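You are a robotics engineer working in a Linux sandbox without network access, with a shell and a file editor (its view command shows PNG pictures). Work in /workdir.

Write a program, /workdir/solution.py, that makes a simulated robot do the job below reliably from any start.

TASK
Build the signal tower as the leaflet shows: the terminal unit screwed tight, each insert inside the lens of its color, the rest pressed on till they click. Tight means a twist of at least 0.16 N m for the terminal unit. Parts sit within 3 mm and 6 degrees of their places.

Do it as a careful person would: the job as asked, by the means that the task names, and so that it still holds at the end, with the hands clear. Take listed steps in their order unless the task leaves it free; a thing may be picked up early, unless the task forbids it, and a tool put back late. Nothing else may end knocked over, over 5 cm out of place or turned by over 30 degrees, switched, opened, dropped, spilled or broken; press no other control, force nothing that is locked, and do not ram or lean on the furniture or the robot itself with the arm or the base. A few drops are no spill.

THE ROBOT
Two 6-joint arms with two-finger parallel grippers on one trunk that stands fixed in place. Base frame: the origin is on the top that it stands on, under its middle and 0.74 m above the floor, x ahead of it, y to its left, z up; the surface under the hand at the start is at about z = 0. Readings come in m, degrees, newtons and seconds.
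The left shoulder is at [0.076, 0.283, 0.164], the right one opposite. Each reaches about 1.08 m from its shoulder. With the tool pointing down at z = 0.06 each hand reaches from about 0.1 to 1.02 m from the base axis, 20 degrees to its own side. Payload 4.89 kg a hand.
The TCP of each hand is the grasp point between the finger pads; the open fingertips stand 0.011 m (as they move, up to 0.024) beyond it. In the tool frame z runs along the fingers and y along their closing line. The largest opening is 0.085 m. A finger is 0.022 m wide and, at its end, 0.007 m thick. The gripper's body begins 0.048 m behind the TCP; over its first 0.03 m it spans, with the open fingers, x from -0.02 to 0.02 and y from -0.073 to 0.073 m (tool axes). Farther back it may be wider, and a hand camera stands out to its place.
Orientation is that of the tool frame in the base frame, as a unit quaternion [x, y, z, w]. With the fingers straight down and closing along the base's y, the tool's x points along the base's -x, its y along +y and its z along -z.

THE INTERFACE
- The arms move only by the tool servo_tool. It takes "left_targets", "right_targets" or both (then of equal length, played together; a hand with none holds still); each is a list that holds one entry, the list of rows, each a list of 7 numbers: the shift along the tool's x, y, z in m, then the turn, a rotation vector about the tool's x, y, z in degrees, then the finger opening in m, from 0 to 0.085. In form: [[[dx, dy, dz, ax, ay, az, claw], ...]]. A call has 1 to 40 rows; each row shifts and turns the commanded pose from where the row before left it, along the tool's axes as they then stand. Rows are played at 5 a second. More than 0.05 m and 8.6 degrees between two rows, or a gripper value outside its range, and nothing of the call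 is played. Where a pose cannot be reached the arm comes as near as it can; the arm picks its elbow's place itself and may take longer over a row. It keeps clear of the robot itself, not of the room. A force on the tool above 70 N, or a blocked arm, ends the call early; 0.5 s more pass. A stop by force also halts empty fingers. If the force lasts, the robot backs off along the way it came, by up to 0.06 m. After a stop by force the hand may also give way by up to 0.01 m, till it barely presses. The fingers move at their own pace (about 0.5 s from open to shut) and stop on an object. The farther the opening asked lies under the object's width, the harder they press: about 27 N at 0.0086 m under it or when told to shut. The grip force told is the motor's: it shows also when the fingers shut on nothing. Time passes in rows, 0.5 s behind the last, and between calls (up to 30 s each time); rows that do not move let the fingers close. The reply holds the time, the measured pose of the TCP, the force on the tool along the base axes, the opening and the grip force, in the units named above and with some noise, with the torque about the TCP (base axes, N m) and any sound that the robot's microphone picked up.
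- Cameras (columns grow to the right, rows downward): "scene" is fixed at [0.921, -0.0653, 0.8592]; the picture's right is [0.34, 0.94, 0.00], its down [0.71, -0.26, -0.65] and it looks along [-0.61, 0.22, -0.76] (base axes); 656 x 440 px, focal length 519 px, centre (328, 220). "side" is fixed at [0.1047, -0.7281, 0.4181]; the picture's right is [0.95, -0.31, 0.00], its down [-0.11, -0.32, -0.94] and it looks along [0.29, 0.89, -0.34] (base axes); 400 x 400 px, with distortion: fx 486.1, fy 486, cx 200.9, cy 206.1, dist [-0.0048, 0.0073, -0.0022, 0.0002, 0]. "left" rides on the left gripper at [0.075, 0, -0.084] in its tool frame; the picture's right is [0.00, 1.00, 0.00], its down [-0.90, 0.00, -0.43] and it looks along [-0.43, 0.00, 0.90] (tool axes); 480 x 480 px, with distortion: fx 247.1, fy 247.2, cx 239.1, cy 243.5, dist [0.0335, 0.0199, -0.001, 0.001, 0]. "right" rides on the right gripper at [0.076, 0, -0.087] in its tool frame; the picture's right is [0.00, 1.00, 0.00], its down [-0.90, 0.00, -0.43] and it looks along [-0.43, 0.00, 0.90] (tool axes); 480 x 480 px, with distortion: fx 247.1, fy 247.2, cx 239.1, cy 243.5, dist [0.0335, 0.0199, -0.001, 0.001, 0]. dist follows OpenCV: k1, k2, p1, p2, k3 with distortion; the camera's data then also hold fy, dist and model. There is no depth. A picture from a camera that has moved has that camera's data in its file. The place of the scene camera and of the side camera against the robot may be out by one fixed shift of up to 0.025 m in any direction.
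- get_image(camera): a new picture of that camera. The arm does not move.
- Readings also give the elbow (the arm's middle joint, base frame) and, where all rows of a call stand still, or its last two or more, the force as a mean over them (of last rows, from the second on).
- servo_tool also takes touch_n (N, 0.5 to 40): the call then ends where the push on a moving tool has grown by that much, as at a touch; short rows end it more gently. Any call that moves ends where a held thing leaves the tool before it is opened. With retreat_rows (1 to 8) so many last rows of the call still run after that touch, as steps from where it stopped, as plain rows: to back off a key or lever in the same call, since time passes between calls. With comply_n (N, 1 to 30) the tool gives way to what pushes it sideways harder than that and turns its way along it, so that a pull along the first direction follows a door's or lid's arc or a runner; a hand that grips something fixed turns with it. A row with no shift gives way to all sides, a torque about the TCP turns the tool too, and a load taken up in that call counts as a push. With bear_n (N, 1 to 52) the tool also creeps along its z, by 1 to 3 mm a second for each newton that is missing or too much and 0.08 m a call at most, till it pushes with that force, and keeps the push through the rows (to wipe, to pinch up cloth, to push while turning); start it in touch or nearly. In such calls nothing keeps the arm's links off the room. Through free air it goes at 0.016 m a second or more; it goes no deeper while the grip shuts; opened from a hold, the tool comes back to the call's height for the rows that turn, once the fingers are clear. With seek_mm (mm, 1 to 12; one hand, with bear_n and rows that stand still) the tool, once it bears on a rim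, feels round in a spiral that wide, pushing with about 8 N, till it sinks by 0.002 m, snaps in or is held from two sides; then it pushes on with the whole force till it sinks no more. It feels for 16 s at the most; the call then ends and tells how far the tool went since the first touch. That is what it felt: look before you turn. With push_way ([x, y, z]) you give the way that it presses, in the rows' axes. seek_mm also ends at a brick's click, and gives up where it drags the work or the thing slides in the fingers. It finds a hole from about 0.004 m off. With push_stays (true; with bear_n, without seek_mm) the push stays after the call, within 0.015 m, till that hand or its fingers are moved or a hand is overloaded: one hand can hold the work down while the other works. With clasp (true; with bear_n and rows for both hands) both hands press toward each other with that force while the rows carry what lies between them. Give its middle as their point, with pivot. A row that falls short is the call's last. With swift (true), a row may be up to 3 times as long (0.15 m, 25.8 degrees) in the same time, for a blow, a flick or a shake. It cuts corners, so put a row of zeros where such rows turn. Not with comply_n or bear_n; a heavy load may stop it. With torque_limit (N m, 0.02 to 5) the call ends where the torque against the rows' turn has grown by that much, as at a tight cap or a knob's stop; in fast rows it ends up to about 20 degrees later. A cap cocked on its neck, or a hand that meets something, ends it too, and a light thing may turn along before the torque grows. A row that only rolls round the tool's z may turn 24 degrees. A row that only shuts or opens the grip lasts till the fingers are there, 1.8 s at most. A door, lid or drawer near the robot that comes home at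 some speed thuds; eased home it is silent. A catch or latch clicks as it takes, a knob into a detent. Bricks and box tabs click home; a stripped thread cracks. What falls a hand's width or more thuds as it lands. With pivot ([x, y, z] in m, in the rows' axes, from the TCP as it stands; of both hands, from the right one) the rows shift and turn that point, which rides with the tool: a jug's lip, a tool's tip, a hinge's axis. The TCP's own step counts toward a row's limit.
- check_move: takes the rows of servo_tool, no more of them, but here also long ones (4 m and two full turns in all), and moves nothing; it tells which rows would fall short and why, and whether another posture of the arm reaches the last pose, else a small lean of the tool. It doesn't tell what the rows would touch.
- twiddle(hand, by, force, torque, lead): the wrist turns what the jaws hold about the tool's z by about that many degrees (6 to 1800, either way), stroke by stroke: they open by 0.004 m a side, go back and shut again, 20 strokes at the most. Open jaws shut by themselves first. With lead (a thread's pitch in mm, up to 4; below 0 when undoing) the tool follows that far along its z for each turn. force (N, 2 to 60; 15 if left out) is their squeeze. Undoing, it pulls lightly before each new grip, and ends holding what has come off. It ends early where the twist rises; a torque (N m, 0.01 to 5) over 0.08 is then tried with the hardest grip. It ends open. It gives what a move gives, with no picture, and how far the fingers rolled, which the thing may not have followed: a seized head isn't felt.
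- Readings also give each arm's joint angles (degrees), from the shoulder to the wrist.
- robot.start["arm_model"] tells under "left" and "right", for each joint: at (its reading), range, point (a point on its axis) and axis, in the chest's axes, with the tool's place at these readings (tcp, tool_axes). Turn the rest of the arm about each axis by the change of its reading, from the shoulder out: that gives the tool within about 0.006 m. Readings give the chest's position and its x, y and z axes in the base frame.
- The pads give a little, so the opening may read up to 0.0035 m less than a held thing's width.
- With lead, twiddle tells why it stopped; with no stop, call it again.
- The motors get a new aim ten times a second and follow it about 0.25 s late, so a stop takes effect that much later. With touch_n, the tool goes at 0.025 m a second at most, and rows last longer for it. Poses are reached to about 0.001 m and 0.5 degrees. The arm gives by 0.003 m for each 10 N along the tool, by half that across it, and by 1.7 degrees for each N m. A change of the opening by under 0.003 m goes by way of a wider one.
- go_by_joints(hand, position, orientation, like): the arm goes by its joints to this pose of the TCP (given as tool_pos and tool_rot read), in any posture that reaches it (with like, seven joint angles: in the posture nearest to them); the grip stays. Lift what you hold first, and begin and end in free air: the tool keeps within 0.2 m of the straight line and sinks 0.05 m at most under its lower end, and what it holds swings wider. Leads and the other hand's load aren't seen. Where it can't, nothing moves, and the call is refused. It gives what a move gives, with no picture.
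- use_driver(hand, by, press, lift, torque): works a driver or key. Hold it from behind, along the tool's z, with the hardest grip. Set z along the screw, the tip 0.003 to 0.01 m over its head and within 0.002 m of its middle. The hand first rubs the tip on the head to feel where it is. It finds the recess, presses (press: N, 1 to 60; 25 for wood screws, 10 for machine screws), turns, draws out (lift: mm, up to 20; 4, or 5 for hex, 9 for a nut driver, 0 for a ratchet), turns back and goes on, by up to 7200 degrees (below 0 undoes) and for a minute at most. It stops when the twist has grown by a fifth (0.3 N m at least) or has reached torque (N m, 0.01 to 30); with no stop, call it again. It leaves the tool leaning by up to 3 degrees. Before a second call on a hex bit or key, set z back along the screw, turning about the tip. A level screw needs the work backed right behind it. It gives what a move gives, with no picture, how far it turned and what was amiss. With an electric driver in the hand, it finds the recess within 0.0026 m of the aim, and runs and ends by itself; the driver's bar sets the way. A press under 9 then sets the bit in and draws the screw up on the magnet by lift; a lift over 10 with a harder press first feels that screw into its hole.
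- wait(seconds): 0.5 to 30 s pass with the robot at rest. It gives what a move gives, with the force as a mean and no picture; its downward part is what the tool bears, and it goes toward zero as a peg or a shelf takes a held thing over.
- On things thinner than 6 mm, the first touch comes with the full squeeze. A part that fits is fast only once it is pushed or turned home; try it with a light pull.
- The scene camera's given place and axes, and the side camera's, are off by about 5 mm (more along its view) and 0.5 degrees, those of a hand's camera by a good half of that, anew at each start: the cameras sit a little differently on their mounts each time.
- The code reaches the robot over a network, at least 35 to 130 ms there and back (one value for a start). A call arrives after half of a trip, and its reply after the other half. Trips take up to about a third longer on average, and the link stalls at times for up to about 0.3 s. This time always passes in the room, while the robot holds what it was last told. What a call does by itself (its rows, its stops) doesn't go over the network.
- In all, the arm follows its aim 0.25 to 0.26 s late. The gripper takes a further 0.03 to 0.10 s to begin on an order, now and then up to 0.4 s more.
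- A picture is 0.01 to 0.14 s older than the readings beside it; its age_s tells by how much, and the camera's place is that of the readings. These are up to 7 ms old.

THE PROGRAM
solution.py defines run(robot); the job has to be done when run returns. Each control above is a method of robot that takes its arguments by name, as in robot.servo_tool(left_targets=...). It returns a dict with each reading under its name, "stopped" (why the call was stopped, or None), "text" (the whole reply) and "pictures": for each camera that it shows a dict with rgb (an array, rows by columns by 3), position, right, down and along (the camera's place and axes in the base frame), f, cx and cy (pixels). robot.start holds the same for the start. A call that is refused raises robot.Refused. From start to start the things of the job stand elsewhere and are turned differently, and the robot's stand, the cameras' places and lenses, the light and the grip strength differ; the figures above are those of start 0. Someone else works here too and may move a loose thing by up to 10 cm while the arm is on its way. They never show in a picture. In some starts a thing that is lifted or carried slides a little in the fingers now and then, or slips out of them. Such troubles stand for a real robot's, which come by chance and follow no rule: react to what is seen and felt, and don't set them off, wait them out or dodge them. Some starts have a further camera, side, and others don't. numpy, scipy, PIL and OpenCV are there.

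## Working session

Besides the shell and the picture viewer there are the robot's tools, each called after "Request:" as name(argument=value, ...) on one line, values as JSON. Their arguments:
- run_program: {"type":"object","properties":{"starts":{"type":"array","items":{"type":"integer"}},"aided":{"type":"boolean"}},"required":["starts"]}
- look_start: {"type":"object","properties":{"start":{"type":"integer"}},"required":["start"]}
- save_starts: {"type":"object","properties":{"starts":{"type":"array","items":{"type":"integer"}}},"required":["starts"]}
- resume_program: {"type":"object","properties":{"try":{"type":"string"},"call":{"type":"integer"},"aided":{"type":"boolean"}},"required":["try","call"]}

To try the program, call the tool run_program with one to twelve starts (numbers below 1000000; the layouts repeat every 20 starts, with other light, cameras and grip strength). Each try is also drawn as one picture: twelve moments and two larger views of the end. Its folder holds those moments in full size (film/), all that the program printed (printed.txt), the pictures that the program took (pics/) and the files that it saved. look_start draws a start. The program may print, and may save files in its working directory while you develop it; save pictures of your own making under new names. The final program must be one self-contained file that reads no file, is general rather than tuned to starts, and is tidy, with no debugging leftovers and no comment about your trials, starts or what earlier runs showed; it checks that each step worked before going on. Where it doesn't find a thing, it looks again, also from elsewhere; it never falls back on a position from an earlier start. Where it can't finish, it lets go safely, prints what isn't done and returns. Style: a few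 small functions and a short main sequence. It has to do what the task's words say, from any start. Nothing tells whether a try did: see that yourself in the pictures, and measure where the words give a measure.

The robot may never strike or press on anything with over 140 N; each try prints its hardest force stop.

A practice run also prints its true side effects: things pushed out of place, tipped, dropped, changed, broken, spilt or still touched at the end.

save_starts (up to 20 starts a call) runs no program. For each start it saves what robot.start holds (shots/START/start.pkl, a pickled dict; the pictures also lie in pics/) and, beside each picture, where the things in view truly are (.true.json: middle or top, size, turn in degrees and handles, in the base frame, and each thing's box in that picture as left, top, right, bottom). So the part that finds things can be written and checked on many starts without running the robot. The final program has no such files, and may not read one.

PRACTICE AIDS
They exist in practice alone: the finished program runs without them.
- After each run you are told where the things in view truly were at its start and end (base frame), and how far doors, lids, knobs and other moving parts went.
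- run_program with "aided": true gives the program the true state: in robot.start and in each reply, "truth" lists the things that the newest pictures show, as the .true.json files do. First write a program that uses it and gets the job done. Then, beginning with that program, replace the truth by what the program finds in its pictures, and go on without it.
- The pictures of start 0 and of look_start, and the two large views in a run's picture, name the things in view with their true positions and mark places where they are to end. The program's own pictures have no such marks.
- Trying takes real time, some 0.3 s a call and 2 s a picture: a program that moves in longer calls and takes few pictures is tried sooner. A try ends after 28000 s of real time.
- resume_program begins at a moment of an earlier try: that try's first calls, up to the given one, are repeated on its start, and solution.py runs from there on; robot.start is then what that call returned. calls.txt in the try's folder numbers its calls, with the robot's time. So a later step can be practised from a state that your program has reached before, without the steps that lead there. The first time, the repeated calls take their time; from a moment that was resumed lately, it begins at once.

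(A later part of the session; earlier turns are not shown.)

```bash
        grasp, was = hover_over(arms, part), part.pose
        view = arms.look()
        if not bench.update([view]):
            search(arms, was)
        elif part.pose is was:
            break
    else:
        raise Trouble(f'the {part.name} is never where it was seen')
    part.pose = fit_finely(part, was, [view.without(bench.known(but=[part]), bench.mat)], part.freedom(was))
    grasp = grasp_pose(part, grasp[3] + (part.pose - was)[3], grasp[4])
    arms.grip(min(OPEN, 2 * part.radius + 0.024))
    arms.go(raised(grasp, max(0.015, min(HOVER, 0.06 - part.low))))
    if arms.feel(grasp, 5, step=0.005) and arms.pose()[2] > grasp[2] + 0.003:
        raise Trouble(f'the fingers met something beside the {part.name}')
    arms.go(grasp)
    arms.grip(0.0)
    if not arms.holds(part):
        raise Trouble(f'the fingers missed the {part.name}')
    arms.take(part)
    arms.go(raised(grasp, HOVER))


def check_hold(arms):
    """Looks how the held part sits in the hand by now; returns the view."""
    part, view, expected = arms.held, arms.look(), arms.held_pose()
    axes = frame(arms.pose()) @ DOWN
    steps = [[*(0.004 * axes @ way), 0, 0] for way in ([0.75, 0, 0.65], [-1.3, 0, 1.5])] + [TIP]
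    part.pose = fit_finely(part, expected, [view], steps)
    change = part.pose - expected
    if np.linalg.norm(change[:3]) > 0.003 or abs(change[4]) > 4:
        arms.take(part)
    return view


def carry(arms, targets, ahead=0.0):
    """Carries the held part over the best of these poses, looks at it there, and returns that pose."""
    poses = np.array([arms.carrying_to(target) for target in targets])
    gaps = column_gaps(arms.hand, poses, hand_balls(min(OPEN, 2 * arms.held.radius + 0.024)), arms.blocks(arms.hand, arms.bench.built))
    turn = abs(wrap(poses[:, 3] - heading(arms.hand, poses[:, :3])) - wrap(arms.pose()[3] - heading(arms.hand, arms.pose()[:3])))
    costs = 3 * ramp(gaps, 0.04, 0) ** 2 + turn / 200 + np.linalg.norm((poses - arms.pose())[:, :2], axis=1)
    for k in [k for k in np.argsort(costs) if gaps[k] > 0.003][:12]:
        over = raised(poses[k], HOVER)
        if arms.travel(over + [ahead * cos(over[3]), ahead * sin(over[3]), 0, 0, 0], then=[over, poses[k]]):
            return targets[k]
    raise Trouble(f'no way is clear for the {arms.held.name}')


def set_down(arms):
    """Sets the held part on a free spot that is easy to get at: upright if the hand can lean that far."""
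    part, bench = arms.held, arms.bench
    lean = 0 if abs(arms.angle) < 50 else 90 * np.sign(arms.angle)
    spots = GRID[50:175:6, 125:325:6].reshape(-1, 3)
    others = bench.blocks(but=[part]) + [(*bench.plate.pose[:2], 0, 0, 0, 0.09, 0.25)]
    room = distance(np.c_[spots, 0 * spots[:, 0]], others + arms.blocks(arms.hand))
    spots = spots[np.argsort(np.linalg.norm(spots - arms.pose()[:3], axis=1) / 6 - np.minimum(room, 0.1))[:12]]
    target = carry(arms, [part.resting(x, y, yaw, lean, 0) for x, y, _ in spots for yaw in range(0, 360, 30)])
    check_hold(arms)
    arms.go(raised(arms.carrying_to(target), 0.02))
    arms.feel(raised(arms.carrying_to(target), -0.008), 3)
    arms.release()
    part.pose = part.resting(*part.pose[:2], target[3], lean, 0)
    arms.go(raised(arms.pose(), HOVER))


def make_room(arms, part):
    """Moves the parts away that would be in the way of this one, or out of reach once it is on the tower."""
    bench = arms.bench
    seat = bench.seat(part)
    tower = [(*seat[:2], 0, 0, 0, 0.027, seat[2] + part.height / 2)]
    for other in bench.loose():
        if other is not part:
            options = grasps(arms, other, tower)
            if np.linalg.norm((other.pose - seat)[:2]) < 0.035 + other.radius or not options:
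                pick(arms, other)
                set_down(arms)


# ---------------------------------------------------------------- building

def put_on(arms, part):
    """Fetches a part and brings it down on the tower till it bears."""
    bench = arms.bench
    pick(arms, part)
    while abs(arms.angle) > 62:
        set_down(arms)
        pick(arms, part)
    target = carry(arms, [bench.seat(part) + [0, 0, 0, yaw, 0] for yaw in range(0, 360, 15)], ahead=0.04)
    check_hold(arms)
    pose = arms.carrying_to(target)
    arms.go(raised(pose, HOVER))
    arms.go(raised(pose, 0.035))
    arms.go(raised(pose, 0.018), step=0.006)
    arms.feel(raised(pose, -0.006), 17 if part.rise and bench.built else 3.5)
    if arms.pose()[2] - pose[2] > (0.010 if not bench.built else 0.003):
        arms.go(raised(arms.pose(), HOVER))
        raise Trouble(f'the {part.name} does not go into its place')
    arms.release()


def top_height(arms, part, force):
    """Presses on the top of a part on the tower with shut fingers; returns how far it stands over its seat."""
    seat = arms.bench.seat(part)
    home = np.array([*seat[:2], seat[2] + part.height / 2 + fingertip(0), arms.pose()[3], 0])
    arms.go(raised(arms.pose(), 0.05))
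    arms.opening = 0.0
    arms.go(raised(home, 0.02))
    arms.feel(raised(home, -0.012), force)
    over = arms.pose()[2] - home[2]
    arms.go(raised(home, 0.03))
    return over


def screw_tight(arms, part):
    """Turns the terminal unit down its thread till it is tight."""
    part.pose = raised(arms.bench.seat(part), 0.006)
    arms.go(grasp_pose(part, arms.pose()[3], 0))
    for _ in range(5):
        arms.reply = arms.robot.twiddle(hand=arms.hand, by=540, force=15, torque=0.25, lead=2.0)
        if 'torque asked' in (arms.reply['stopped'] or ''):
            break
    arms.grip(OPEN)


def build(arms, part):
    """Does one step of the leaflet, and tries again after a new look if it goes wrong."""
    bench = arms.bench
    for _ in range(6):
        try:
            if any(loose.pose is None for loose in bench.loose()):
                search(arms, arms.pose())
            make_room(arms, part)
            put_on(arms, part)
            if not bench.built:
                screw_tight(arms, part)
            if part.rise:
                if abs(top_height(arms, part, 15)) > 0.002:
                    part.pose = None
                    raise Trouble(f'the {part.name} is not home')
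            else:
                arms.go(raised(arms.pose(), HOVER))
            part.pose = bench.seat(part)
            bench.built.append(part)
            return
        except Trouble as trouble:
            print(f'{trouble}; trying again')
            let_go(arms)
    raise Trouble(f'the {part.name} is not fitted')


def let_go(arms):
    """Leaves the working hand empty, open and lifted."""
    if arms.held:
        set_down(arms)
    else:
        arms.grip(OPEN)
        arms.go(raised(arms.pose(), 0.06))


def run(robot):
    bench = Bench()
    arms = Arms(robot, bench)
    try:
        explore(arms)
        for part in bench.parts:
            build(arms, part)
        print('The signal tower is built.')
    except Trouble as trouble:
        print(f'Stopped: {trouble}. Not fitted: {", ".join(part.name for part in bench.loose())}.')
    arms.opening = OPEN
    arms.travel(mirrored(arms.hand, 0.3, 0.35, 0.42, 0, 0))
EOF
python3 - <<'EOF'
s=open('/workdir/src/c_body.py').read()
a=s.index('def clearance('); b=s.index('def sweep(')
s=s[:a]+'''def distance(balls, blocks):
    """From each ball to the nearest block. A block stands on the bench: (x, y, yaw, half x, half y, rounding, top)."""
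    x, y, z, radius = np.moveaxis(balls, -1, 0)
    least = np.inf
    for at_x, at_y, yaw, half_x, half_y, rounding, top in blocks:
        u = np.maximum(0, abs((x - at_x) * cos(yaw) + (y - at_y) * sin(yaw)) - half_x)
        v = np.maximum(0, abs((y - at_y) * cos(yaw) - (x - at_x) * sin(yaw)) - half_y)
        least = np.minimum(least, np.maximum(0, np.sqrt(u * u + v * v) - rounding) ** 2 + np.maximum(0, z - top) ** 2)
    return np.sqrt(least) - radius


def clearance(hand, poses, balls, blocks):
    """The least distance of hand and arm from the blocks at each pose, and of all but the pads from the bench."""
    balls, reached = body(hand, poses, balls)
    gaps = np.minimum(distance(balls, blocks).min(1), (balls[:, 20:, 2] - balls[:, 20:, 3]).min(1) + 0.01)
    return np.where(reached, gaps, -1)


'''+s[b:]
open('/workdir/src/c_body.py','w').write(s)
EOF
cat > dev/hook.py <<'EOF'


# ======== development hook ========
import pickle as _pickle, time as _time, traceback as _tb, os as _os
_LOG = []; _STATE = dict(truth=None, t=0.0)
_NAME = {'insert': 'led insert', 'lens': 'lens module', 'unit': 'terminal unit', 'buzzer': 'buzzer', 'cap': 'top cap', 'leaflet': 'leaflet', 'stand': 'lamp stand'}
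def _say(*a): print(f"[{len(_LOG):3d} t={_STATE['t']:.0f}]", *a)
def _err(thing, pose=None):
    pose = thing.pose if pose is None else pose
    if pose is None: return 'None'
    ts = [t for t in _STATE['truth'] or [] if t['name'] == _NAME.get(thing.name.split()[-1])]
    txt = f"{np.round(pose[:3]*1000,1).tolist()}" + (f" yaw {pose[3]:.0f} lean {pose[4]:.1f}" if abs(pose[4]) > 0.5 else '')
    if not ts: return txt
    t = min(ts, key=lambda t: np.linalg.norm(t['centre'] - pose[:3]))
    return txt + f" err {np.round((pose[:3]-t['centre'])*1000,1).tolist()}" + (f" true tilt {t['tilt']}" if t['tilt'] else '')
class _Spy:
    def __init__(s, robot): s._r, s.start, s.Refused = robot, robot.start, robot.Refused
    def __getattr__(s, name):
        def call(**kw):
            r = getattr(s._r, name)(**kw)
            _LOG.append((name, kw, r))
            if r.get('truth'): _STATE['truth'] = r['truth']
            if r.get('t') is not None: _STATE['t'] = r['t']
            extra = [l for l in r['text'].split('\n') if name not in ('get_image', 'check_move') and not l.startswith(('t:', 'left_', 'right_', 'chest', 'left joints', 'right joints', 'truth'))]
            if name == 'check_move' and 'every row' not in r['text']: _say('CHECK', r['text'][:230])
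            h = kw.get('hand') or ('left' if 'left_targets' in kw else 'right')
            if extra or (name == 'servo_tool' and len(kw) > 1):
                _say(name, {k: v for k, v in kw.items() if 'targets' not in k}, np.round(np.array(r[h+'_tool_pos'])*1000, 1).tolist(), 'F', r[h+'_ft_force'], 'w', r[h+'_width'], [e[:150] for e in extra])
            return r
        return call
def _wrap(owner, name, after):
    f = owner[name] if isinstance(owner, dict) else getattr(owner, name)
    def g(*a, **k):
        before = after(a, None, True)
        r = f(*a, **k); after(a, (r, before), False); return r
    owner.__setitem__(name, g) if isinstance(owner, dict) else setattr(owner, name, g)
def _find(a, r, pre):
    if pre: return list(a[1]), _time.process_time()
    for t in r[1][0]: _say('  find', t.name, _err(t))
def _cal(a, r, pre):
    if not pre: m = a[0].mounts[a[0].hand]; _say('CAL', a[0].hand, len(r[0]), np.round(m[:3]*1000, 1), np.round(np.degrees(m[3:]), 2), np.round(a[0].bench.plate.pose*[1000, 1000, 1000, 1, 1], 2))
def _fine(a, r, pre):
    if not pre and isinstance(a[0], Part): _say('  fine', a[0].name, _err(a[0], r[0]), 'moved', np.round((r[0]-a[1])*[1000, 1000, 1000, 1, 1], 1).tolist(), 'q %.2f' % quality(a[0], r[0], a[2]))
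def _step(tag):
    def f(a, r, pre):
        if pre: _say(tag, *[x.name for x in a[1:] if isinstance(x, Thing)], a[0].hand)
        elif tag in ('hover', 'top') : _say(' ', tag, '->', a[0].hand, np.round(r[0], 4))
    return f
_wrap(Bench, 'find', _find); _wrap(globals(), 'calibrate', _cal); _wrap(globals(), 'fit_finely', _fine)
for _n, _t in (('build', '=== BUILD'), ('search', 'SEARCH'), ('set_down', 'SETDOWN'), ('hover_over', 'hover'), ('top_height', 'top')):
    if _n in globals(): _wrap(globals(), _n, _step(_t))
_run = run
def run(robot):
    np.set_printoptions(suppress=True, linewidth=200)
    try: _run(_Spy(robot))
    except Exception: print(_tb.format_exc()); raise
    finally:
        print('cpu', round(_time.process_time(), 1))
        if not _os.environ.get('NOLOG'): _pickle.dump(dict(start=robot.start, log=_LOG), open('log.pkl', 'wb'))
EOF
cat > dev/build.sh <<'EOF'
#!/bin/bash
cd /workdir; if [ "$1" = final ]; then cat src/*.py > solution.py; else cat src/*.py dev/hook.py $1 > solution.py; fi; python3 -c "import ast;ast.parse(open('solution.py').read())"; wc -l solution.py
EOF
chmod +x dev/build.sh; dev/build.sh; sed -i "s/b.edges/b.mat/; s/q{th.q:.2f}/q{quality(th,th.pose,vs):.2f}/" tmp/t2.py
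python3 tmp/t2.py 0 1 2 3 4 5 6 7 8 9 > tmp/o1.txt & python3 tmp/t2.py 10 11 12 13 14 15 16 17 18 19 > tmp/o2.txt; wait; cat tmp/o1.txt tmp/o2.txt | cut -c1-330
```

```text
1036 solution.py
0 edges [[-0.039, -0.587], [0.775, 0.807]] time 1.3 4.2 9.7 plate [ 0.308  0.15   0.022 -0.138  0.   ]
    leal [-3, -6, -1] q0.96 yaw -0; lams [-2, -5, 0] q0.95 yaw 0; teru [202, -287, -1] q0.66; grei [-2, -2, -1] q0.76; grel [-3, 0, -1] q0.63; ambi [-1, -3, -1] q0.57; ambl [-272, -89, -1] q0.42; redi [-1, -3, -1] q0.80; redl [-2, -1, -1] q0.65; buzb [1, -3, -1] q0.71; topc [-1, -2, 0] q0.79
1 edges [[-0.087, -0.739], [0.747, 0.739]] time 3.5 4.7 7.6 plate [0.268 0.001 0.022 0.759 0.   ]
    leal [5, 2, -1] q0.94 yaw 0; lams [6, 0, 0] q0.82 yaw -1; teru [1, 0, -1] q0.62; grei [1, -1, -1] q0.52; grel [2, -4, -1] q0.60; ambi [2, 0, -1] q0.48; ambl [1, 0, -1] q0.48; redi [2, -9, -1] q0.61; redl [5, -2, -1] q0.54; buzb [1, -2, -1] q0.57; topc [-1, 0, 0] q0.74
2 edges [[-0.091, -0.791], [0.739, 0.691]] time 2.6 5.7 9.4 plate [ 0.26  -0.051  0.022 -0.346  0.   ]
    leal [2, 0, -1] q0.98 yaw 1; lams [0, 0, 0] q0.96 yaw -0; teru [0, 1, -1] q0.72; grei [0, -1, -1] q0.84; grel [0, -1, -1] q0.73; ambi [-2, 0, -1] q0.77; ambl [0, -1, -1] q0.68; redi [-1, -1, -1] q0.80; redl [0, -3, -1] q0.71; buzb [1, 0, -1] q0.64; topc [0, -1, 0] q0.84
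3 edges [[-0.047, -0.795], [0.783, 0.683]] time 2.7 5.4 5.9 plate [ 0.306 -0.054  0.022 -0.1    0.   ]
    leal [-4, -4, -1] q0.91 yaw 0; lams [-5, -4, 0] q0.84 yaw -1; teru [-1, 2, -1] q0.60; grei [-2, 0, -1] q0.61; grel [1, 1, -1] q0.54; ambi [-3, 2, -1] q0.45; ambl [-1, -3, -1] q0.49; redi [1, 0, -1] q0.45; redl [0, 1, -1] q0.54; buzb [-5, 3, -1] q0.77; topc [-5, -1, 0] q0.85
4 edges [[-0.047, -0.803], [0.791, 0.687]] time 1.9 4.9 6.4 plate [ 0.308 -0.053  0.022 -0.967  0.   ]
    leal [1, -4, -1] q0.97 yaw 0; lams [0, -3, 0] q0.91 yaw -0; teru [2, 0, -1] q0.73; grei [1, 0, -1] q0.79; grel [-1, -2, -1] q0.75; ambi [0, -2, -1] q0.59; ambl [-1, 2, -1] q0.67; redi [0, -1, -1] q0.81; redl [0, -1, -1] q0.71; buzb [2, 2, -1] q0.65; topc [0, -1, 0] q0.83
5 edges [[-0.095, -0.743], [0.695, 0.747]] time 2.0 3.5 5.9 plate [0.215 0.    0.022 0.338 0.   ]
    leal [4, 3, -1] q0.98 yaw 0; lams [3, 5, 0] q0.93 yaw 0; teru [3, 1, -1] q0.68; grei [3, 0, -1] q0.50; grel [1, 1, -1] q0.51; ambi [2, 5, -1] q0.62; ambl [7, 0, -1] q0.56; redi [2, 6, -1] q0.65; redl [1, 2, -1] q0.58; buzb [4, 2, -1] q0.35; topc [7, 1, 0] q0.85
6 edges [[-0.083, -0.695], [0.747, 0.791]] time 1.6 4.2 10.1 plate [ 0.268  0.053  0.022 -0.204  0.   ]
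    leal [6, 4, -1] q0.98 yaw -0; lams [7, 1, 0] q0.72 yaw 0; teru [2, -1, -1] q0.54; grei [-3, -5, -1] q0.37; green lens MISSING; ambi [-6, -3, -1] q0.39; ambl [2, 2, -1] q0.41; red insert MISSING; redl [0, 4, -1] q0.50; buzb [-3, 5, -1] q0.35; topc [2, -7, 0] q0.76
7 edges [[-0.043, -0.691], [0.787, 0.795]] time 1.5 5.9 6.2 plate [ 0.304  0.052  0.022 -0.494  0.   ]
    leal [-2, 3, -1] q0.95 yaw 0; lams [-4, 3, 0] q0.81 yaw -0; teru [-1, 3, -1] q0.62; grei [3, 1, -1] q0.43; grel [-1, 4, -1] q0.58; ambi [0, 3, -1] q0.57; ambl [1, 3, -1] q0.53; redi [3, 2, -1] q0.53; redl [2, 1, -1] q0.59; buzb [0, 5, -1] q0.48; topc [2, 4, 0] q0.76
8 edges [[-0.091, -0.739], [0.739, 0.739]] time 1.4 3.6 5.1 plate [ 0.261  0.001  0.022 -0.371  0.   ]
    leal [2, -1, -1] q0.97 yaw 0; lams [1, 2, 0] q0.96 yaw -0; teru [1, 2, -1] q0.64; grei [3, 2, -1] q0.87; grel [1, 2, -1] q0.69; ambi [2, 2, -1] q0.69; ambl [0, 1, -1] q0.68; redi [2, 0, -1] q0.84; redl [1, 1, -1] q0.75; buzb [3, -1, -1] q0.66; topc [0, -1, 0] q0.89
9 edges [[-0.091, -0.639], [0.743, 0.847]] time 1.8 4.2 7.8 plate [ 0.26   0.102  0.022 -0.545  0.   ]
    leal [0, 3, -1] q0.95 yaw 1; lams [-1, 3, 0] q0.96 yaw -0; teru [0, 1, -1] q0.63; grei [0, 1, 0] q0.66 LEAN [97. 90.]; grel [0, 4, -1] q0.71; ambi [0, 1, -1] q0.56; ambl [2, 2, -1] q0.63; redi [0, -1, -1] q0.78; redl [3, 1, -1] q0.67; buzb [-2, 1, -1] q0.55; topc [-1, 0, 0] q0.87
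10 edges [[-0.095, -0.743], [0.735, 0.735]] time 2.6 4.5 8.1 plate [ 0.256 -0.004  0.022  0.008  0.   ]
    leal [-2, -4, -1] q0.98 yaw -0; lams [-2, -3, 0] q0.96 yaw -0; teru [-2, 0, -1] q0.49; grei [-1, -2, -1] q0.75; grel [-4, -2, -1] q0.69; ambi [-1, -2, -1] q0.56; ambl [-2, -2, -1] q0.56; redi [-1, -2, -1] q0.73; redl [-2, -2, -1] q0.68; buzzer MISSING; topc [-3, -1, 0] q0.82
11 edges [[-0.091, -0.739], [0.739, 0.747]] time 2.8 4.7 7.1 plate [0.256 0.001 0.022 0.053 0.   ]
    leal [-2, 6, -1] q0.95 yaw 1; lams [-3, 4, 0] q0.89 yaw 1; teru [2, 3, -1] q0.68; grei [3, 4, -1] q0.54; grel [1, 3, -1] q0.62; ambi [0, 3, -1] q0.48; ambl [0, 1, -1] q0.58; redi [2, 1, -1] q0.60; redl [-1, 0, -1] q0.69; buzb [-2, 3, -1] q0.62; topc [3, 1, 0] q0.77
12 edges [[-0.043, -0.595], [0.787, 0.883]] time 1.6 4.2 11.5 plate [ 0.309  0.149  0.022 -0.545  0.   ]
    leal [0, -4, -1] q0.97 yaw -0; lams [0, -3, 0] q0.96 yaw 0; teru [-1, -2, -1] q0.74; grei [-1, -2, -1] q0.79; grel [1, -1, -1] q0.75; ambi [0, 0, -1] q0.69; ambl [-2, -1, -1] q0.69; red insert MISSING; redl [-1, -1, -1] q0.73; buzb [-1, -1, -1] q0.77; topc [-2, -2, 0] q0.89
13 edges [[-0.095, -0.735], [0.639, 0.739]] time 2.1 3.4 6.8 plate [0.163 0.003 0.022 0.498 0.   ]
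    leal [0, 2, -1] q0.96 yaw -0; lams [1, 1, 0] q0.96 yaw 0; teru [-2, 2, -1] q0.67; grei [1, 1, -1] q0.84; grel [0, 0, -1] q0.59; ambi [0, 1, -1] q0.67; ambl [-4, -1, -1] q0.55; redi [1, 4, -1] q0.83; redl [1, 2, -1] q0.71; buzb [-1, 2, -1] q0.49; topc [1, 1, 0] q0.90
14 edges [[-0.043, -0.691], [0.783, 0.783]] time 1.4 3.7 8.3 plate [0.308 0.046 0.022 0.442 0.   ]
    leal [-3, -4, -1] q0.95 yaw -1; lams [-2, -5, 0] q0.89 yaw 0; teru [-1, -2, -1] q0.59; green insert MISSING; grel [-3, -2, -1] q0.65; ambi [-2, -4, -1] q0.46; ambl [-3, 0, -1] q0.51; redi [-1, -3, -1] q0.58; redl [-2, -4, -1] q0.63; buzb [-1, -3, -1] q0.52; topc [0, -4, 0] q0.82
15 edges [[-0.039, -0.591], [0.791, 0.835]] time 1.1 3.3 6.3 plate [0.312 0.15  0.022 0.495 0.   ]
    leal [2, 0, -1] q0.96 yaw -0; lams [3, 0, 0] q0.96 yaw 0; teru [-1, 1, -1] q0.66; grei [1, -1, -1] q0.84; grel [-1, 1, -1] q0.68; ambi [2, -1, -1] q0.65; ambl [1, 1, -1] q0.67; redi [0, 1, -1] q0.91; redl [2, 2, -1] q0.83; buzb [1, -1, -1] q0.72; topc [-1, -1, 0] q0.81
16 edges [[-0.087, -0.843], [0.747, 0.647]] time 3.9 4.4 7.5 plate [ 0.263 -0.098  0.022  0.307  0.   ]
    leal [3, 4, -1] q0.97 yaw 1; lams [2, 3, 0] q0.96 yaw 0; teru [2, 1, -1] q0.73; grei [3, 1, -1] q0.78; grel [3, 0, -1] q0.73; ambi [3, 0, -1] q0.58; ambl [3, 2, -1] q0.50; redi [2, 2, -1] q0.73; redl [3, 1, -1] q0.71; buzb [4, 0, -1] q0.62; topc [3, -1, 0] q0.86
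17 edges [[-0.047, -0.695], [0.795, 0.783]] time 1.6 5.0 6.7 plate [0.312 0.046 0.022 0.883 0.   ]
    leal [1, -3, -1] q0.97 yaw 1; lams [2, -4, 0] q0.91 yaw 1; teru [0, 0, -1] q0.67; grei [1, 0, -1] q0.71; grel [2, -1, -1] q0.62; ambi [1, -2, -1] q0.56; ambl [-4, -1, -1] q0.48; redi [0, 2, -1] q0.60; redl [-2, -2, -1] q0.62; buzb [-1, 0, -1] q0.44; topc [-2, 0, 0] q0.69
18 edges [[-0.095, -0.851], [0.747, 0.639]] time 4.5 4.4 7.0 plate [ 0.262 -0.103  0.022  0.503  0.   ]
    leal [3, -2, -1] q0.98 yaw 1; lams [3, -4, 0] q0.86 yaw 0; teru [-3, -3, -1] q0.52; grei [-1, 0, -1] q0.69; grel [-2, -5, -1] q0.63; ambi [-3, -3, -1] q0.67; ambl [0, -2, -1] q0.60; redi [-1, -3, -1] q0.65; redl [0, -2, -1] q0.63; buzb [1, -2, -1] q0.50; topc [1, -2, 0] q0.78
19 edges [[-0.035, -0.687], [0.783, 0.795]] time 1.5 4.2 7.6 plate [0.307 0.053 0.022 0.464 0.   ]
    leal [-4, 5, -1] q0.96 yaw 0; lams [-3, 3, 0] q0.91 yaw 0; teru [2, 2, -1] q0.63; grei [0, 0, -1] q0.72; grel [0, 2, -1] q0.66; ambi [-1, 1, -1] q0.64; ambl [-2, 2, -1] q0.61; redi [0, 1, -1] q0.70; redl [3, 2, -1] q0.72; buzb [2, 2, -1] q0.61; topc [-2, 0, 0] q0.83
```

```bash
cd /workdir && ls && cat dev/build.sh dev/hook.py && cat src/a_things.py src/b_vision.py
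```

```text
dev
pics
runs
shots
solution.py
src
start0
tmp
#!/bin/bash
cd /workdir; if [ "$1" = final ]; then cat src/*.py > solution.py; else cat src/*.py dev/hook.py $1 > solution.py; fi; python3 -c "import ast;ast.parse(open('solution.py').read())"; wc -l solution.py


# ======== development hook ========
import pickle as _pickle, time as _time, traceback as _tb, os as _os
_LOG = []; _STATE = dict(truth=None, t=0.0)
_NAME = {'insert': 'led insert', 'lens': 'lens module', 'unit': 'terminal unit', 'buzzer': 'buzzer', 'cap': 'top cap', 'leaflet': 'leaflet', 'stand': 'lamp stand'}
def _say(*a): print(f"[{len(_LOG):3d} t={_STATE['t']:.0f}]", *a)
def _err(thing, pose=None):
    pose = thing.pose if pose is None else pose
    if pose is None: return 'None'
    ts = [t for t in _STATE['truth'] or [] if t['name'] == _NAME.get(thing.name.split()[-1])]
    txt = f"{np.round(pose[:3]*1000,1).tolist()}" + (f" yaw {pose[3]:.0f} lean {pose[4]:.1f}" if abs(pose[4]) > 0.5 else '')
    if not ts: return txt
    t = min(ts, key=lambda t: np.linalg.norm(t['centre'] - pose[:3]))
    return txt + f" err {np.round((pose[:3]-t['centre'])*1000,1).tolist()}" + (f" true tilt {t['tilt']}" if t['tilt'] else '')
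class _Spy:
    def __init__(s, robot): s._r, s.start, s.Refused = robot, robot.start, robot.Refused
    def __getattr__(s, name):
        def call(**kw):
            r = getattr(s._r, name)(**kw)
            _LOG.append((name, kw, r))
            if r.get('truth'): _STATE['truth'] = r['truth']
            if r.get('t') is not None: _STATE['t'] = r['t']
            extra = [l for l in r['text'].split('\n') if name not in ('get_image', 'check_move') and not l.startswith(('t:', 'left_', 'right_', 'chest', 'left joints', 'right joints', 'truth'))]
            if name == 'check_move' and 'every row' not in r['text']: _say('CHECK', r['text'][:230])
            h = kw.get('hand') or ('left' if 'left_targets' in kw else 'right')
            if extra or (name == 'servo_tool' and len(kw) > 1):
                _say(name, {k: v for k, v in kw.items() if 'targets' not in k}, np.round(np.array(r[h+'_tool_pos'])*1000, 1).tolist(), 'F', r[h+'_ft_force'], 'w', r[h+'_width'], [e[:150] for e in extra])
            return r
        return call
def _wrap(owner, name, after):
    f = owner[name] if isinstance(owner, dict) else getattr(owner, name)
    def g(*a, **k):
        before = after(a, None, True)
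        r = f(*a, **k); after(a, (r, before), False); return r
    owner.__setitem__(name, g) if isinstance(owner, dict) else setattr(owner, name, g)
def _find(a, r, pre):
    if pre: return list(a[1]), _time.process_time()
    for t in r[1][0]: _say('  find', t.name, _err(t))
def _cal(a, r, pre):
    if not pre: m = a[0].mounts[a[0].hand]; _say('CAL', a[0].hand, len(r[0]), np.round(m[:3]*1000, 1), np.round(np.degrees(m[3:]), 2), np.round(a[0].bench.plate.pose*[1000, 1000, 1000, 1, 1], 2))
def _fine(a, r, pre):
    if not pre and isinstance(a[0], Part): _say('  fine', a[0].name, _err(a[0], r[0]), 'moved', np.round((r[0]-a[1])*[1000, 1000, 1000, 1, 1], 1).tolist(), 'q %.2f' % quality(a[0], r[0], a[2]))
def _step(tag):
    def f(a, r, pre):
        if pre: _say(tag, *[x.name for x in a[1:] if isinstance(x, Thing)], a[0].hand)
        elif tag in ('hover', 'top') : _say(' ', tag, '->', a[0].hand, np.round(r[0], 4))
    return f
_wrap(Bench, 'find', _find); _wrap(globals(), 'calibrate', _cal); _wrap(globals(), 'fit_finely', _fine)
for _n, _t in (('build', '=== BUILD'), ('search', 'SEARCH'), ('set_down', 'SETDOWN'), ('hover_over', 'hover'), ('top_height', 'top')):
    if _n in globals(): _wrap(globals(), _n, _step(_t))
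_run = run
def run(robot):
    np.set_printoptions(suppress=True, linewidth=200)
    try: _run(_Spy(robot))
    except Exception: print(_tb.format_exc()); raise
    finally:
        print('cpu', round(_time.process_time(), 1))
        if not _os.environ.get('NOLOG'): _pickle.dump(dict(start=robot.start, log=_LOG), open('log.pkl', 'wb'))
"""Builds the signal tower of the leaflet: terminal unit, three inserts with their lenses, buzzer, cap.

Things are found by drawing their shapes into the pictures of the hand cameras and moving them till
the colors agree. A pose is (x, y, z, yaw, lean) in m and degrees, of a thing's middle or of a TCP.
"""
import copy
import itertools

import cv2
import numpy as np
from scipy import ndimage, optimize
from scipy.spatial.transform import Rotation

# ---------------------------------------------------------------- the things

NOTHING, DARK, LIGHT, PLAIN, WHITE, RED, AMBER, GREEN, ANY = range(9)
ANGLES = np.linspace(0, 2 * np.pi, 24, endpoint=False)
CIRCLE = np.c_[np.cos(ANGLES), np.sin(ANGLES), 0 * ANGLES]
SQUARE = np.sign(CIRCLE + [1e-6, 1e-6, 0])
SCREWS = np.array([[x, y, 8.6] for x in (-32.6, 32.6) for y in (-32.6, 32.6)])
SLIDE = [[0.004, 0, 0, 0, 0], [0, 0.004, 0, 0, 0]]
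RISE, SPIN, TIP = [0, 0, 0.004, 0, 0], [0, 0, 0, 10, 0], [0, 0, 0, 0, 8]


def cos(degrees):
    return np.cos(np.radians(degrees))


def sin(degrees):
    return np.sin(np.radians(degrees))


def wrap(degrees):
    return (degrees + 180) % 360 - 180


def frame(pose):
    """Axes of a pose; with a positive lean the top leans against the direction of the yaw."""
    (c, a), (s, b) = cos(pose.T[3:]), sin(pose.T[3:])
    return np.array([[c * a, s * a, b], [-s, c, 0 * c], [-c * b, -s * b, a]]).T


def turned(*profile, at=(0, 0)):
    """Convex pieces (corners, color) of a round body; profile: (height, radius, color from there on) in mm."""
    rings = [(CIRCLE * radius + [*at, z]) / 1000 for z, radius, _ in profile]
    return [(np.r_[low, high], step[2]) for low, high, step in zip(rings, rings[1:], profile)]


def slab(half_x, half_y, height, color, ridge=None):
    """The convex piece of a box in mm, or of a wedge with its ridge at this x."""
    foot = SQUARE * [half_x, half_y, 0]
    top = foot + [0, 0, height] if ridge is None else foot * [0, 1, 0] + [ridge, 0, height]
    return [(np.r_[foot, top] / 1000, color)]


class Thing:
    """A shape of convex pieces, listed from the bottom up, and its pose once it is found."""

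    def __init__(self, name, pieces):
        corners = np.array([piece[0] for piece in pieces])
        self.name, self.colors, self.pose = name, [piece[1] for piece in pieces], None
        self.radius, _, self.height = corners.max((0, 1))
        self.corners = corners - [0, 0, self.height / 2]
        self.levels = np.maximum.accumulate(self.corners[:, :, 2].mean(1)) + 1e-6 * np.arange(len(pieces))


class Fixture(Thing):
    """A thing that stays where it is; steps: the boxes (x, half x, half y, top) in mm that it fills."""
    postures = [(yaw, 0) for yaw in range(-45, 46, 15)]

    def __init__(self, name, pieces, steps):
        super().__init__(name, pieces)
        self.steps = np.array(steps) / 1000

    def resting(self, x, y, yaw, lean, support):
        return np.array([x, y, self.height / 2, yaw, lean])

    def freedom(self, pose):
        return [*np.multiply(SLIDE, self.radius / 0.02), SPIN]

    def blocks(self):
        x, y, _, yaw, _ = self.pose
        return [(x + at * cos(yaw), y + at * sin(yaw), yaw, half_x, half_y, 0, top) for at, half_x, half_y, top in self.steps]


class Part(Thing):
    """A part of the tower; low: how near to its foot the pads may come, rise: what it adds to the tower."""
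    postures = [(0, 0), (0, 180)] + [(yaw, 90) for yaw in range(0, 360, 30)]

    def __init__(self, name, pieces, low, rise):
        super().__init__(name, pieces)
        self.low, self.rise = low, rise

    def resting(self, x, y, yaw, lean, support):
        """Its pose where it stands, lies or leans on a surface."""
        return np.array([x, y, support + abs(cos(lean)) * self.height / 2 + abs(sin(lean)) * self.radius, yaw, lean])

    def freedom(self, pose):
        return [*SLIDE, SPIN] if pose[4] % 180 else SLIDE

    def blocks(self):
        x, y, z, yaw, lean = self.pose
        top = z + self.resting(x, y, yaw, lean, 0)[2]
        if abs(sin(lean)) > 0.9:
            return [(x, y, yaw, self.height / 2 + abs(cos(lean)) * self.radius, self.radius, 0, top)]
        return [(x, y, yaw, abs(sin(lean)) * self.height / 2, 0, self.radius, top)]


def socket(z):
    """The black spigot of a module, with the gold contact in its socket."""
    return turned((z, 20.5, DARK), (z + 7, 20.5, DARK)) + turned((z + 1, 4.5, AMBER), (z + 1, 4.5, AMBER))


def insert(name, color):
    shape = turned((0, 6, PLAIN), (7.5, 6, color), (7.5, 9.5, color), (28.5, 9.5, color), (31, 7, color))
    return Part(name + ' insert', shape, low=0.010, rise=0)


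def lens(name, color):
    shape = turned((0, 26.5, color), (36, 26.5, DARK), (44, 26.5, DARK)) + socket(44)
    return Part(name + ' lens', shape, low=0.015, rise=0.044)


def kit():
    """The parts in the leaflet's order."""
    terminal = turned((0, 26.5, DARK), (36, 26.5, DARK)) + socket(36)
    buzzer = turned((0, 26.5, PLAIN), (30, 26.5, LIGHT), (30, 26.5, DARK)) + socket(30)[:1]
    cap = turned((0, 26.5, PLAIN), (15.5, 26.5, WHITE), (20, 12, WHITE))
    return [Part('terminal unit', terminal, low=0.007, rise=0.036),
            insert('green', GREEN), lens('green', GREEN), insert('amber', AMBER), lens('amber', AMBER),
            insert('red', RED), lens('red', RED),
            Part('buzzer', buzzer, low=0.005, rise=0.030), Part('top cap', cap, low=0.003, rise=0.020)]


def fixtures():
    """The leaflet on its stand, the base plate with its post, and the lamp stand."""
    screws = [turned((8.1, 5.4, DARK), (9.5, 4.5, DARK), at=screw[:2])[0] for screw in SCREWS]
    post = turned((8, 13, PLAIN), (30, 13, PLAIN)) + turned((30, 10, PLAIN), (44, 10, PLAIN))
    stairs = [(7.5 * k, 100 - 7.5 * k, 213, 27 * (k + 1)) for k in range(10)]
    return (Fixture('leaflet', slab(96, 210, 265, ANY, ridge=50), stairs),
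            Fixture('base plate', slab(44.5, 44.5, 8, LIGHT) + screws + post, [(0, 45, 45, 8), (0, 12, 12, 44)]),
            Fixture('lamp stand', slab(22.5, 80, 12, LIGHT), [(0, 23, 80, 12)]))


# ---------------------------------------------------------------- seeing

GRID = np.stack(np.meshgrid(np.arange(-0.1, 0.9, 0.004), np.arange(-0.9, 0.9, 0.004), [0.0], indexing='ij'), -1)[:, :, 0]


def ramp(value, zero, one):
    return np.clip((value - zero) / (one - zero), 0, 1)


def color_shares(rgb):
    """For each pixel, from 0 to 1: how well it agrees with each color. The blue mat sets the white balance."""
    rgb = cv2.GaussianBlur(rgb.astype(np.float32), (0, 0), 0.6) + 4
    blue = (rgb[..., 2] > 1.35 * rgb[..., 0]) & (rgb[..., 2] > 1.1 * rgb[..., 1]) & (rgb[..., 2] > 60)
    rgb /= np.median(rgb[blue], 0) if blue.any() else rgb.mean()
    u, v, glow = np.log(rgb[..., 0] / rgb[..., 1]), np.log(rgb[..., 1] / rgb[..., 2]), rgb.mean(2)
    clear = ((np.hypot(u, v) < 0.08) & (glow > 0.5)).astype(np.float32)
    light = (cv2.blur(glow * clear, (81, 81)) + 0.01) / (cv2.blur(clear, (81, 81)) + 0.01)
    glow = np.log(glow / light)
    red = ramp(u - v, 0.15, 0.5)
    green = ramp(v - u, 0.15, 0.5) * ramp(u, 0.22, 0.07)
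    amber = ramp(v, 0.38, 0.68) * ramp(u, 0.1, 0.25) * (1 - red)
    rest = np.maximum(0, 1 - red - green - amber)
    blueness = np.maximum(0, rgb[..., 2] - 0.6 * rgb[..., 0]) / 0.4 / light
    mat = rest * ramp(blueness / np.maximum(cv2.dilate(blueness, np.ones((7, 7))), 0.6), 0.3, 0.7)
    plain = rest - mat
    dark, white = plain * ramp(glow, -0.2, -0.6), plain * ramp(glow, -0.05, 0.3)
    return np.dstack([0 * mat + 0.5, dark, plain - dark, 0.75 * plain, white, red, amber, green, 1 - mat])


def edge_strengths(rgb):
    """Between neighboring rows and columns: 1 on the very crest of a color edge, else near 0."""
    smooth = cv2.GaussianBlur(rgb.astype(np.float32), (0, 0), 0.7)
    floor = 1.5 + 0.03 * smooth.mean(2)
    steps = [np.linalg.norm(np.diff(smooth, axis=axis, append=smooth.take([-1], axis)), axis=2) for axis in (0, 1)]
    return [(step / np.maximum(cv2.dilate(step, np.ones(size)), 2 * floor)) ** 2 for step, size in zip(steps, ((7, 1), (1, 7)))]


class View:
    """An undistorted picture of a hand camera, as evidence from -100 to 100 for each color."""

    def __init__(self, picture, mount):
        self.given_axes = Rotation.from_matrix(np.array([picture[k] for k in ('right', 'down', 'along')]).T)
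        self.given_place = np.array(picture['position'])
        self.lens = np.array([[picture['f'], 0, picture['cx']], [0, picture['fy'], picture['cy']], [0, 0, 1]])
        raw, bend = np.ascontiguousarray(picture['rgb']), np.array(picture['dist'])
        self.rgb = cv2.undistort(raw, self.lens, bend)
        self.usable = cv2.undistort(np.full(raw.shape[:2], 255, np.uint8), self.lens, bend) == 255
        self.evidence = np.round(200 * color_shares(self.rgb) - 100).astype(np.int8)
        self.edges = edge_strengths(self.rgb)
        self.remount(mount)

    def remount(self, mount):
        """Applies the camera's shift and turn on its mount, both in its own axes."""
        self.place = self.given_place + self.given_axes.apply(mount[:3])
        self.axes = (self.given_axes * Rotation.from_rotvec(mount[3:])).as_matrix()

    def project(self, points):
        seen = (points - self.place) @ self.axes
        depth = np.maximum(seen[..., 2:], 0.02 * abs(seen).sum(-1, keepdims=True))
        return seen[..., :2] / depth * self.lens.diagonal()[:2] + self.lens[:2, 2]

    def sample(self, image, points):
        """The values of an image where a grid of points shows; 0 outside."""
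        return cv2.remap(image.astype(np.float32), self.project(points).astype(np.float32), None, cv2.INTER_LINEAR)

    def draw(self, thing, pose):
        """The window of the picture that a thing takes up, and its colors in there."""
        axes = frame(pose)
        pixels = self.project(thing.corners @ axes.T + pose[:3])
        low = np.clip(pixels.min((0, 1)) - 4, 0, self.usable.shape[::-1]).astype(int)
        high = np.clip(pixels.max((0, 1)) + 5, 0, self.usable.shape[::-1]).astype(int)
        canvas = np.zeros((high - low)[::-1], np.uint8)
        if canvas.size:
            outward = pixels - pixels.mean(1, keepdims=True)
            pixels -= 0.5 * outward / (np.hypot(outward[..., :1], outward[..., 1:]) + 0.1)  # filling adds half a pixel
            for k in np.argsort(-abs(thing.levels - (self.place - pose[:3]) @ axes[:, 2])):
                paint(canvas, pixels[k] - low, thing.colors[k])
        return np.s_[low[1]:high[1], low[0]:high[0]], canvas

    def hide_balls(self, balls):
        """Takes the robot's own body out of the evidence."""
        hidden = np.zeros(self.usable.shape, np.uint8)
        for *centre, radius in balls:
            sight = centre - self.place
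            if sight @ self.axes[:, 2] > radius / 2:
                rim = (1.1 * radius + 0.004) * CIRCLE[:, :2] @ np.linalg.svd([sight])[2][1:]
                paint(hidden, self.project(centre + rim), 1)
        self.usable &= hidden == 0

    def without(self, known, mat):
        """A copy in which known parts hide what they cover; known fixtures and the room speak for nothing."""
        view = copy.copy(self)
        view.usable, view.evidence = self.usable.copy(), self.evidence.copy()
        rays = np.dstack([*np.indices(self.usable.shape)[::-1], self.usable * 0 + 1]) @ (self.axes @ np.linalg.inv(self.lens)).T
        ground = self.place[:2] + rays[..., :2] * self.place[2] / np.maximum(-rays[..., 2:], 1e-3)
        room = ((ground < mat[0]) | (ground > mat[1])).any(2)
        view.evidence[room] = np.minimum(view.evidence[room], 0)
        for thing in known:
            window, canvas = self.draw(thing, thing.pose)
            if not canvas.size:
                continue
            covered = cv2.dilate(canvas, np.ones((5, 5))) > 0
            if isinstance(thing, Part):
                view.usable[window] &= ~covered
            else:
                evidence = view.evidence[window]
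                covered &= cv2.dilate((np.take_along_axis(evidence, canvas[..., None], 2) > 0).astype(np.uint8), np.ones((5, 5))) > 0
                evidence[covered] = np.minimum(evidence[covered], 0)
        return view

    def shows(self, thing, pose):
        """Whether nearly all of a thing at this pose would be in plain sight."""
        return self.sample(self.usable, thing.corners @ frame(pose).T + pose[:3]).mean() > 0.9

    def agreement(self, thing, pose):
        """For a thing at this pose: agreeing less disagreeing pixels, the edges that it meets, its usable pixels."""
        window, canvas = self.draw(thing, pose)
        usable = self.usable[window]
        rows, columns = np.nonzero(canvas * usable)
        edges = (self.edges[0][window][:-1][(canvas[1:] != canvas[:-1]) & usable[1:]].sum()
                 + self.edges[1][window][:, :-1][(canvas[:, 1:] != canvas[:, :-1]) & usable[:, 1:]].sum())
        return self.evidence[window][rows, columns, canvas[rows, columns]].sum() / 100, edges, len(rows)


def paint(canvas, pixels, value):
    cv2.fillConvexPoly(canvas, cv2.convexHull(np.round(pixels * 16).astype(np.int32)), value, shift=4)


def score(thing, pose, views, sharp=0.0):
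    return sum(np.dot(view.agreement(thing, pose), [1, sharp, 0]) for view in views)


def quality(thing, pose, views):
    """From -1 to 1: how well the usable pixels of a thing agree with it."""
    agree, _, count = np.sum([view.agreement(thing, pose) for view in views], 0)
    return agree / (count + 20)


def fit(thing, pose, views, steps, sharp=0.0):
    """The pose that agrees best, sought from this one along the given steps; sharp: the weight of the edges."""
    steps = np.array(steps, float)
    start = np.r_[np.zeros((1, len(steps))), np.eye(len(steps))]
    best = optimize.minimize(lambda amounts: -score(thing, pose + amounts @ steps, views, sharp), start[0], method='Nelder-Mead',
                             options=dict(initial_simplex=start, xatol=0.05 if sharp else 0.2, fatol=np.inf))
    return pose + best.x @ steps


def fit_finely(thing, pose, views, steps):
    return fit(thing, fit(thing, pose, views, steps), views, np.multiply(steps, 0.3), sharp=3.0)


def filled(views, z):
    """Over the grid at this height: 1 where all views show something, 0 where they show the mat, nan where none looks."""
    seen = sum(view.sample(view.usable, GRID + [0, 0, z]) for view in views)
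    stuff = sum(view.sample(view.usable * (view.evidence[..., ANY] > 0), GRID + [0, 0, z]) for view in views)
    return stuff / np.where(seen > 0.5, seen, np.nan)


def lumps(cells, least):
    """The middles of the lumps among these grid cells that are at least this wide, the widest first."""
    depth, found = ndimage.gaussian_filter(ndimage.distance_transform_edt(cells) * 0.004, 0.7), []
    while depth.max() > least / 2 and len(found) < 16:
        middle = GRID[np.unravel_index(depth.argmax(), depth.shape)]
        depth[np.linalg.norm(GRID - middle, axis=2) < 1.1 * depth.max() + 0.006] = 0
        found.append(middle[:2])
    return found
```

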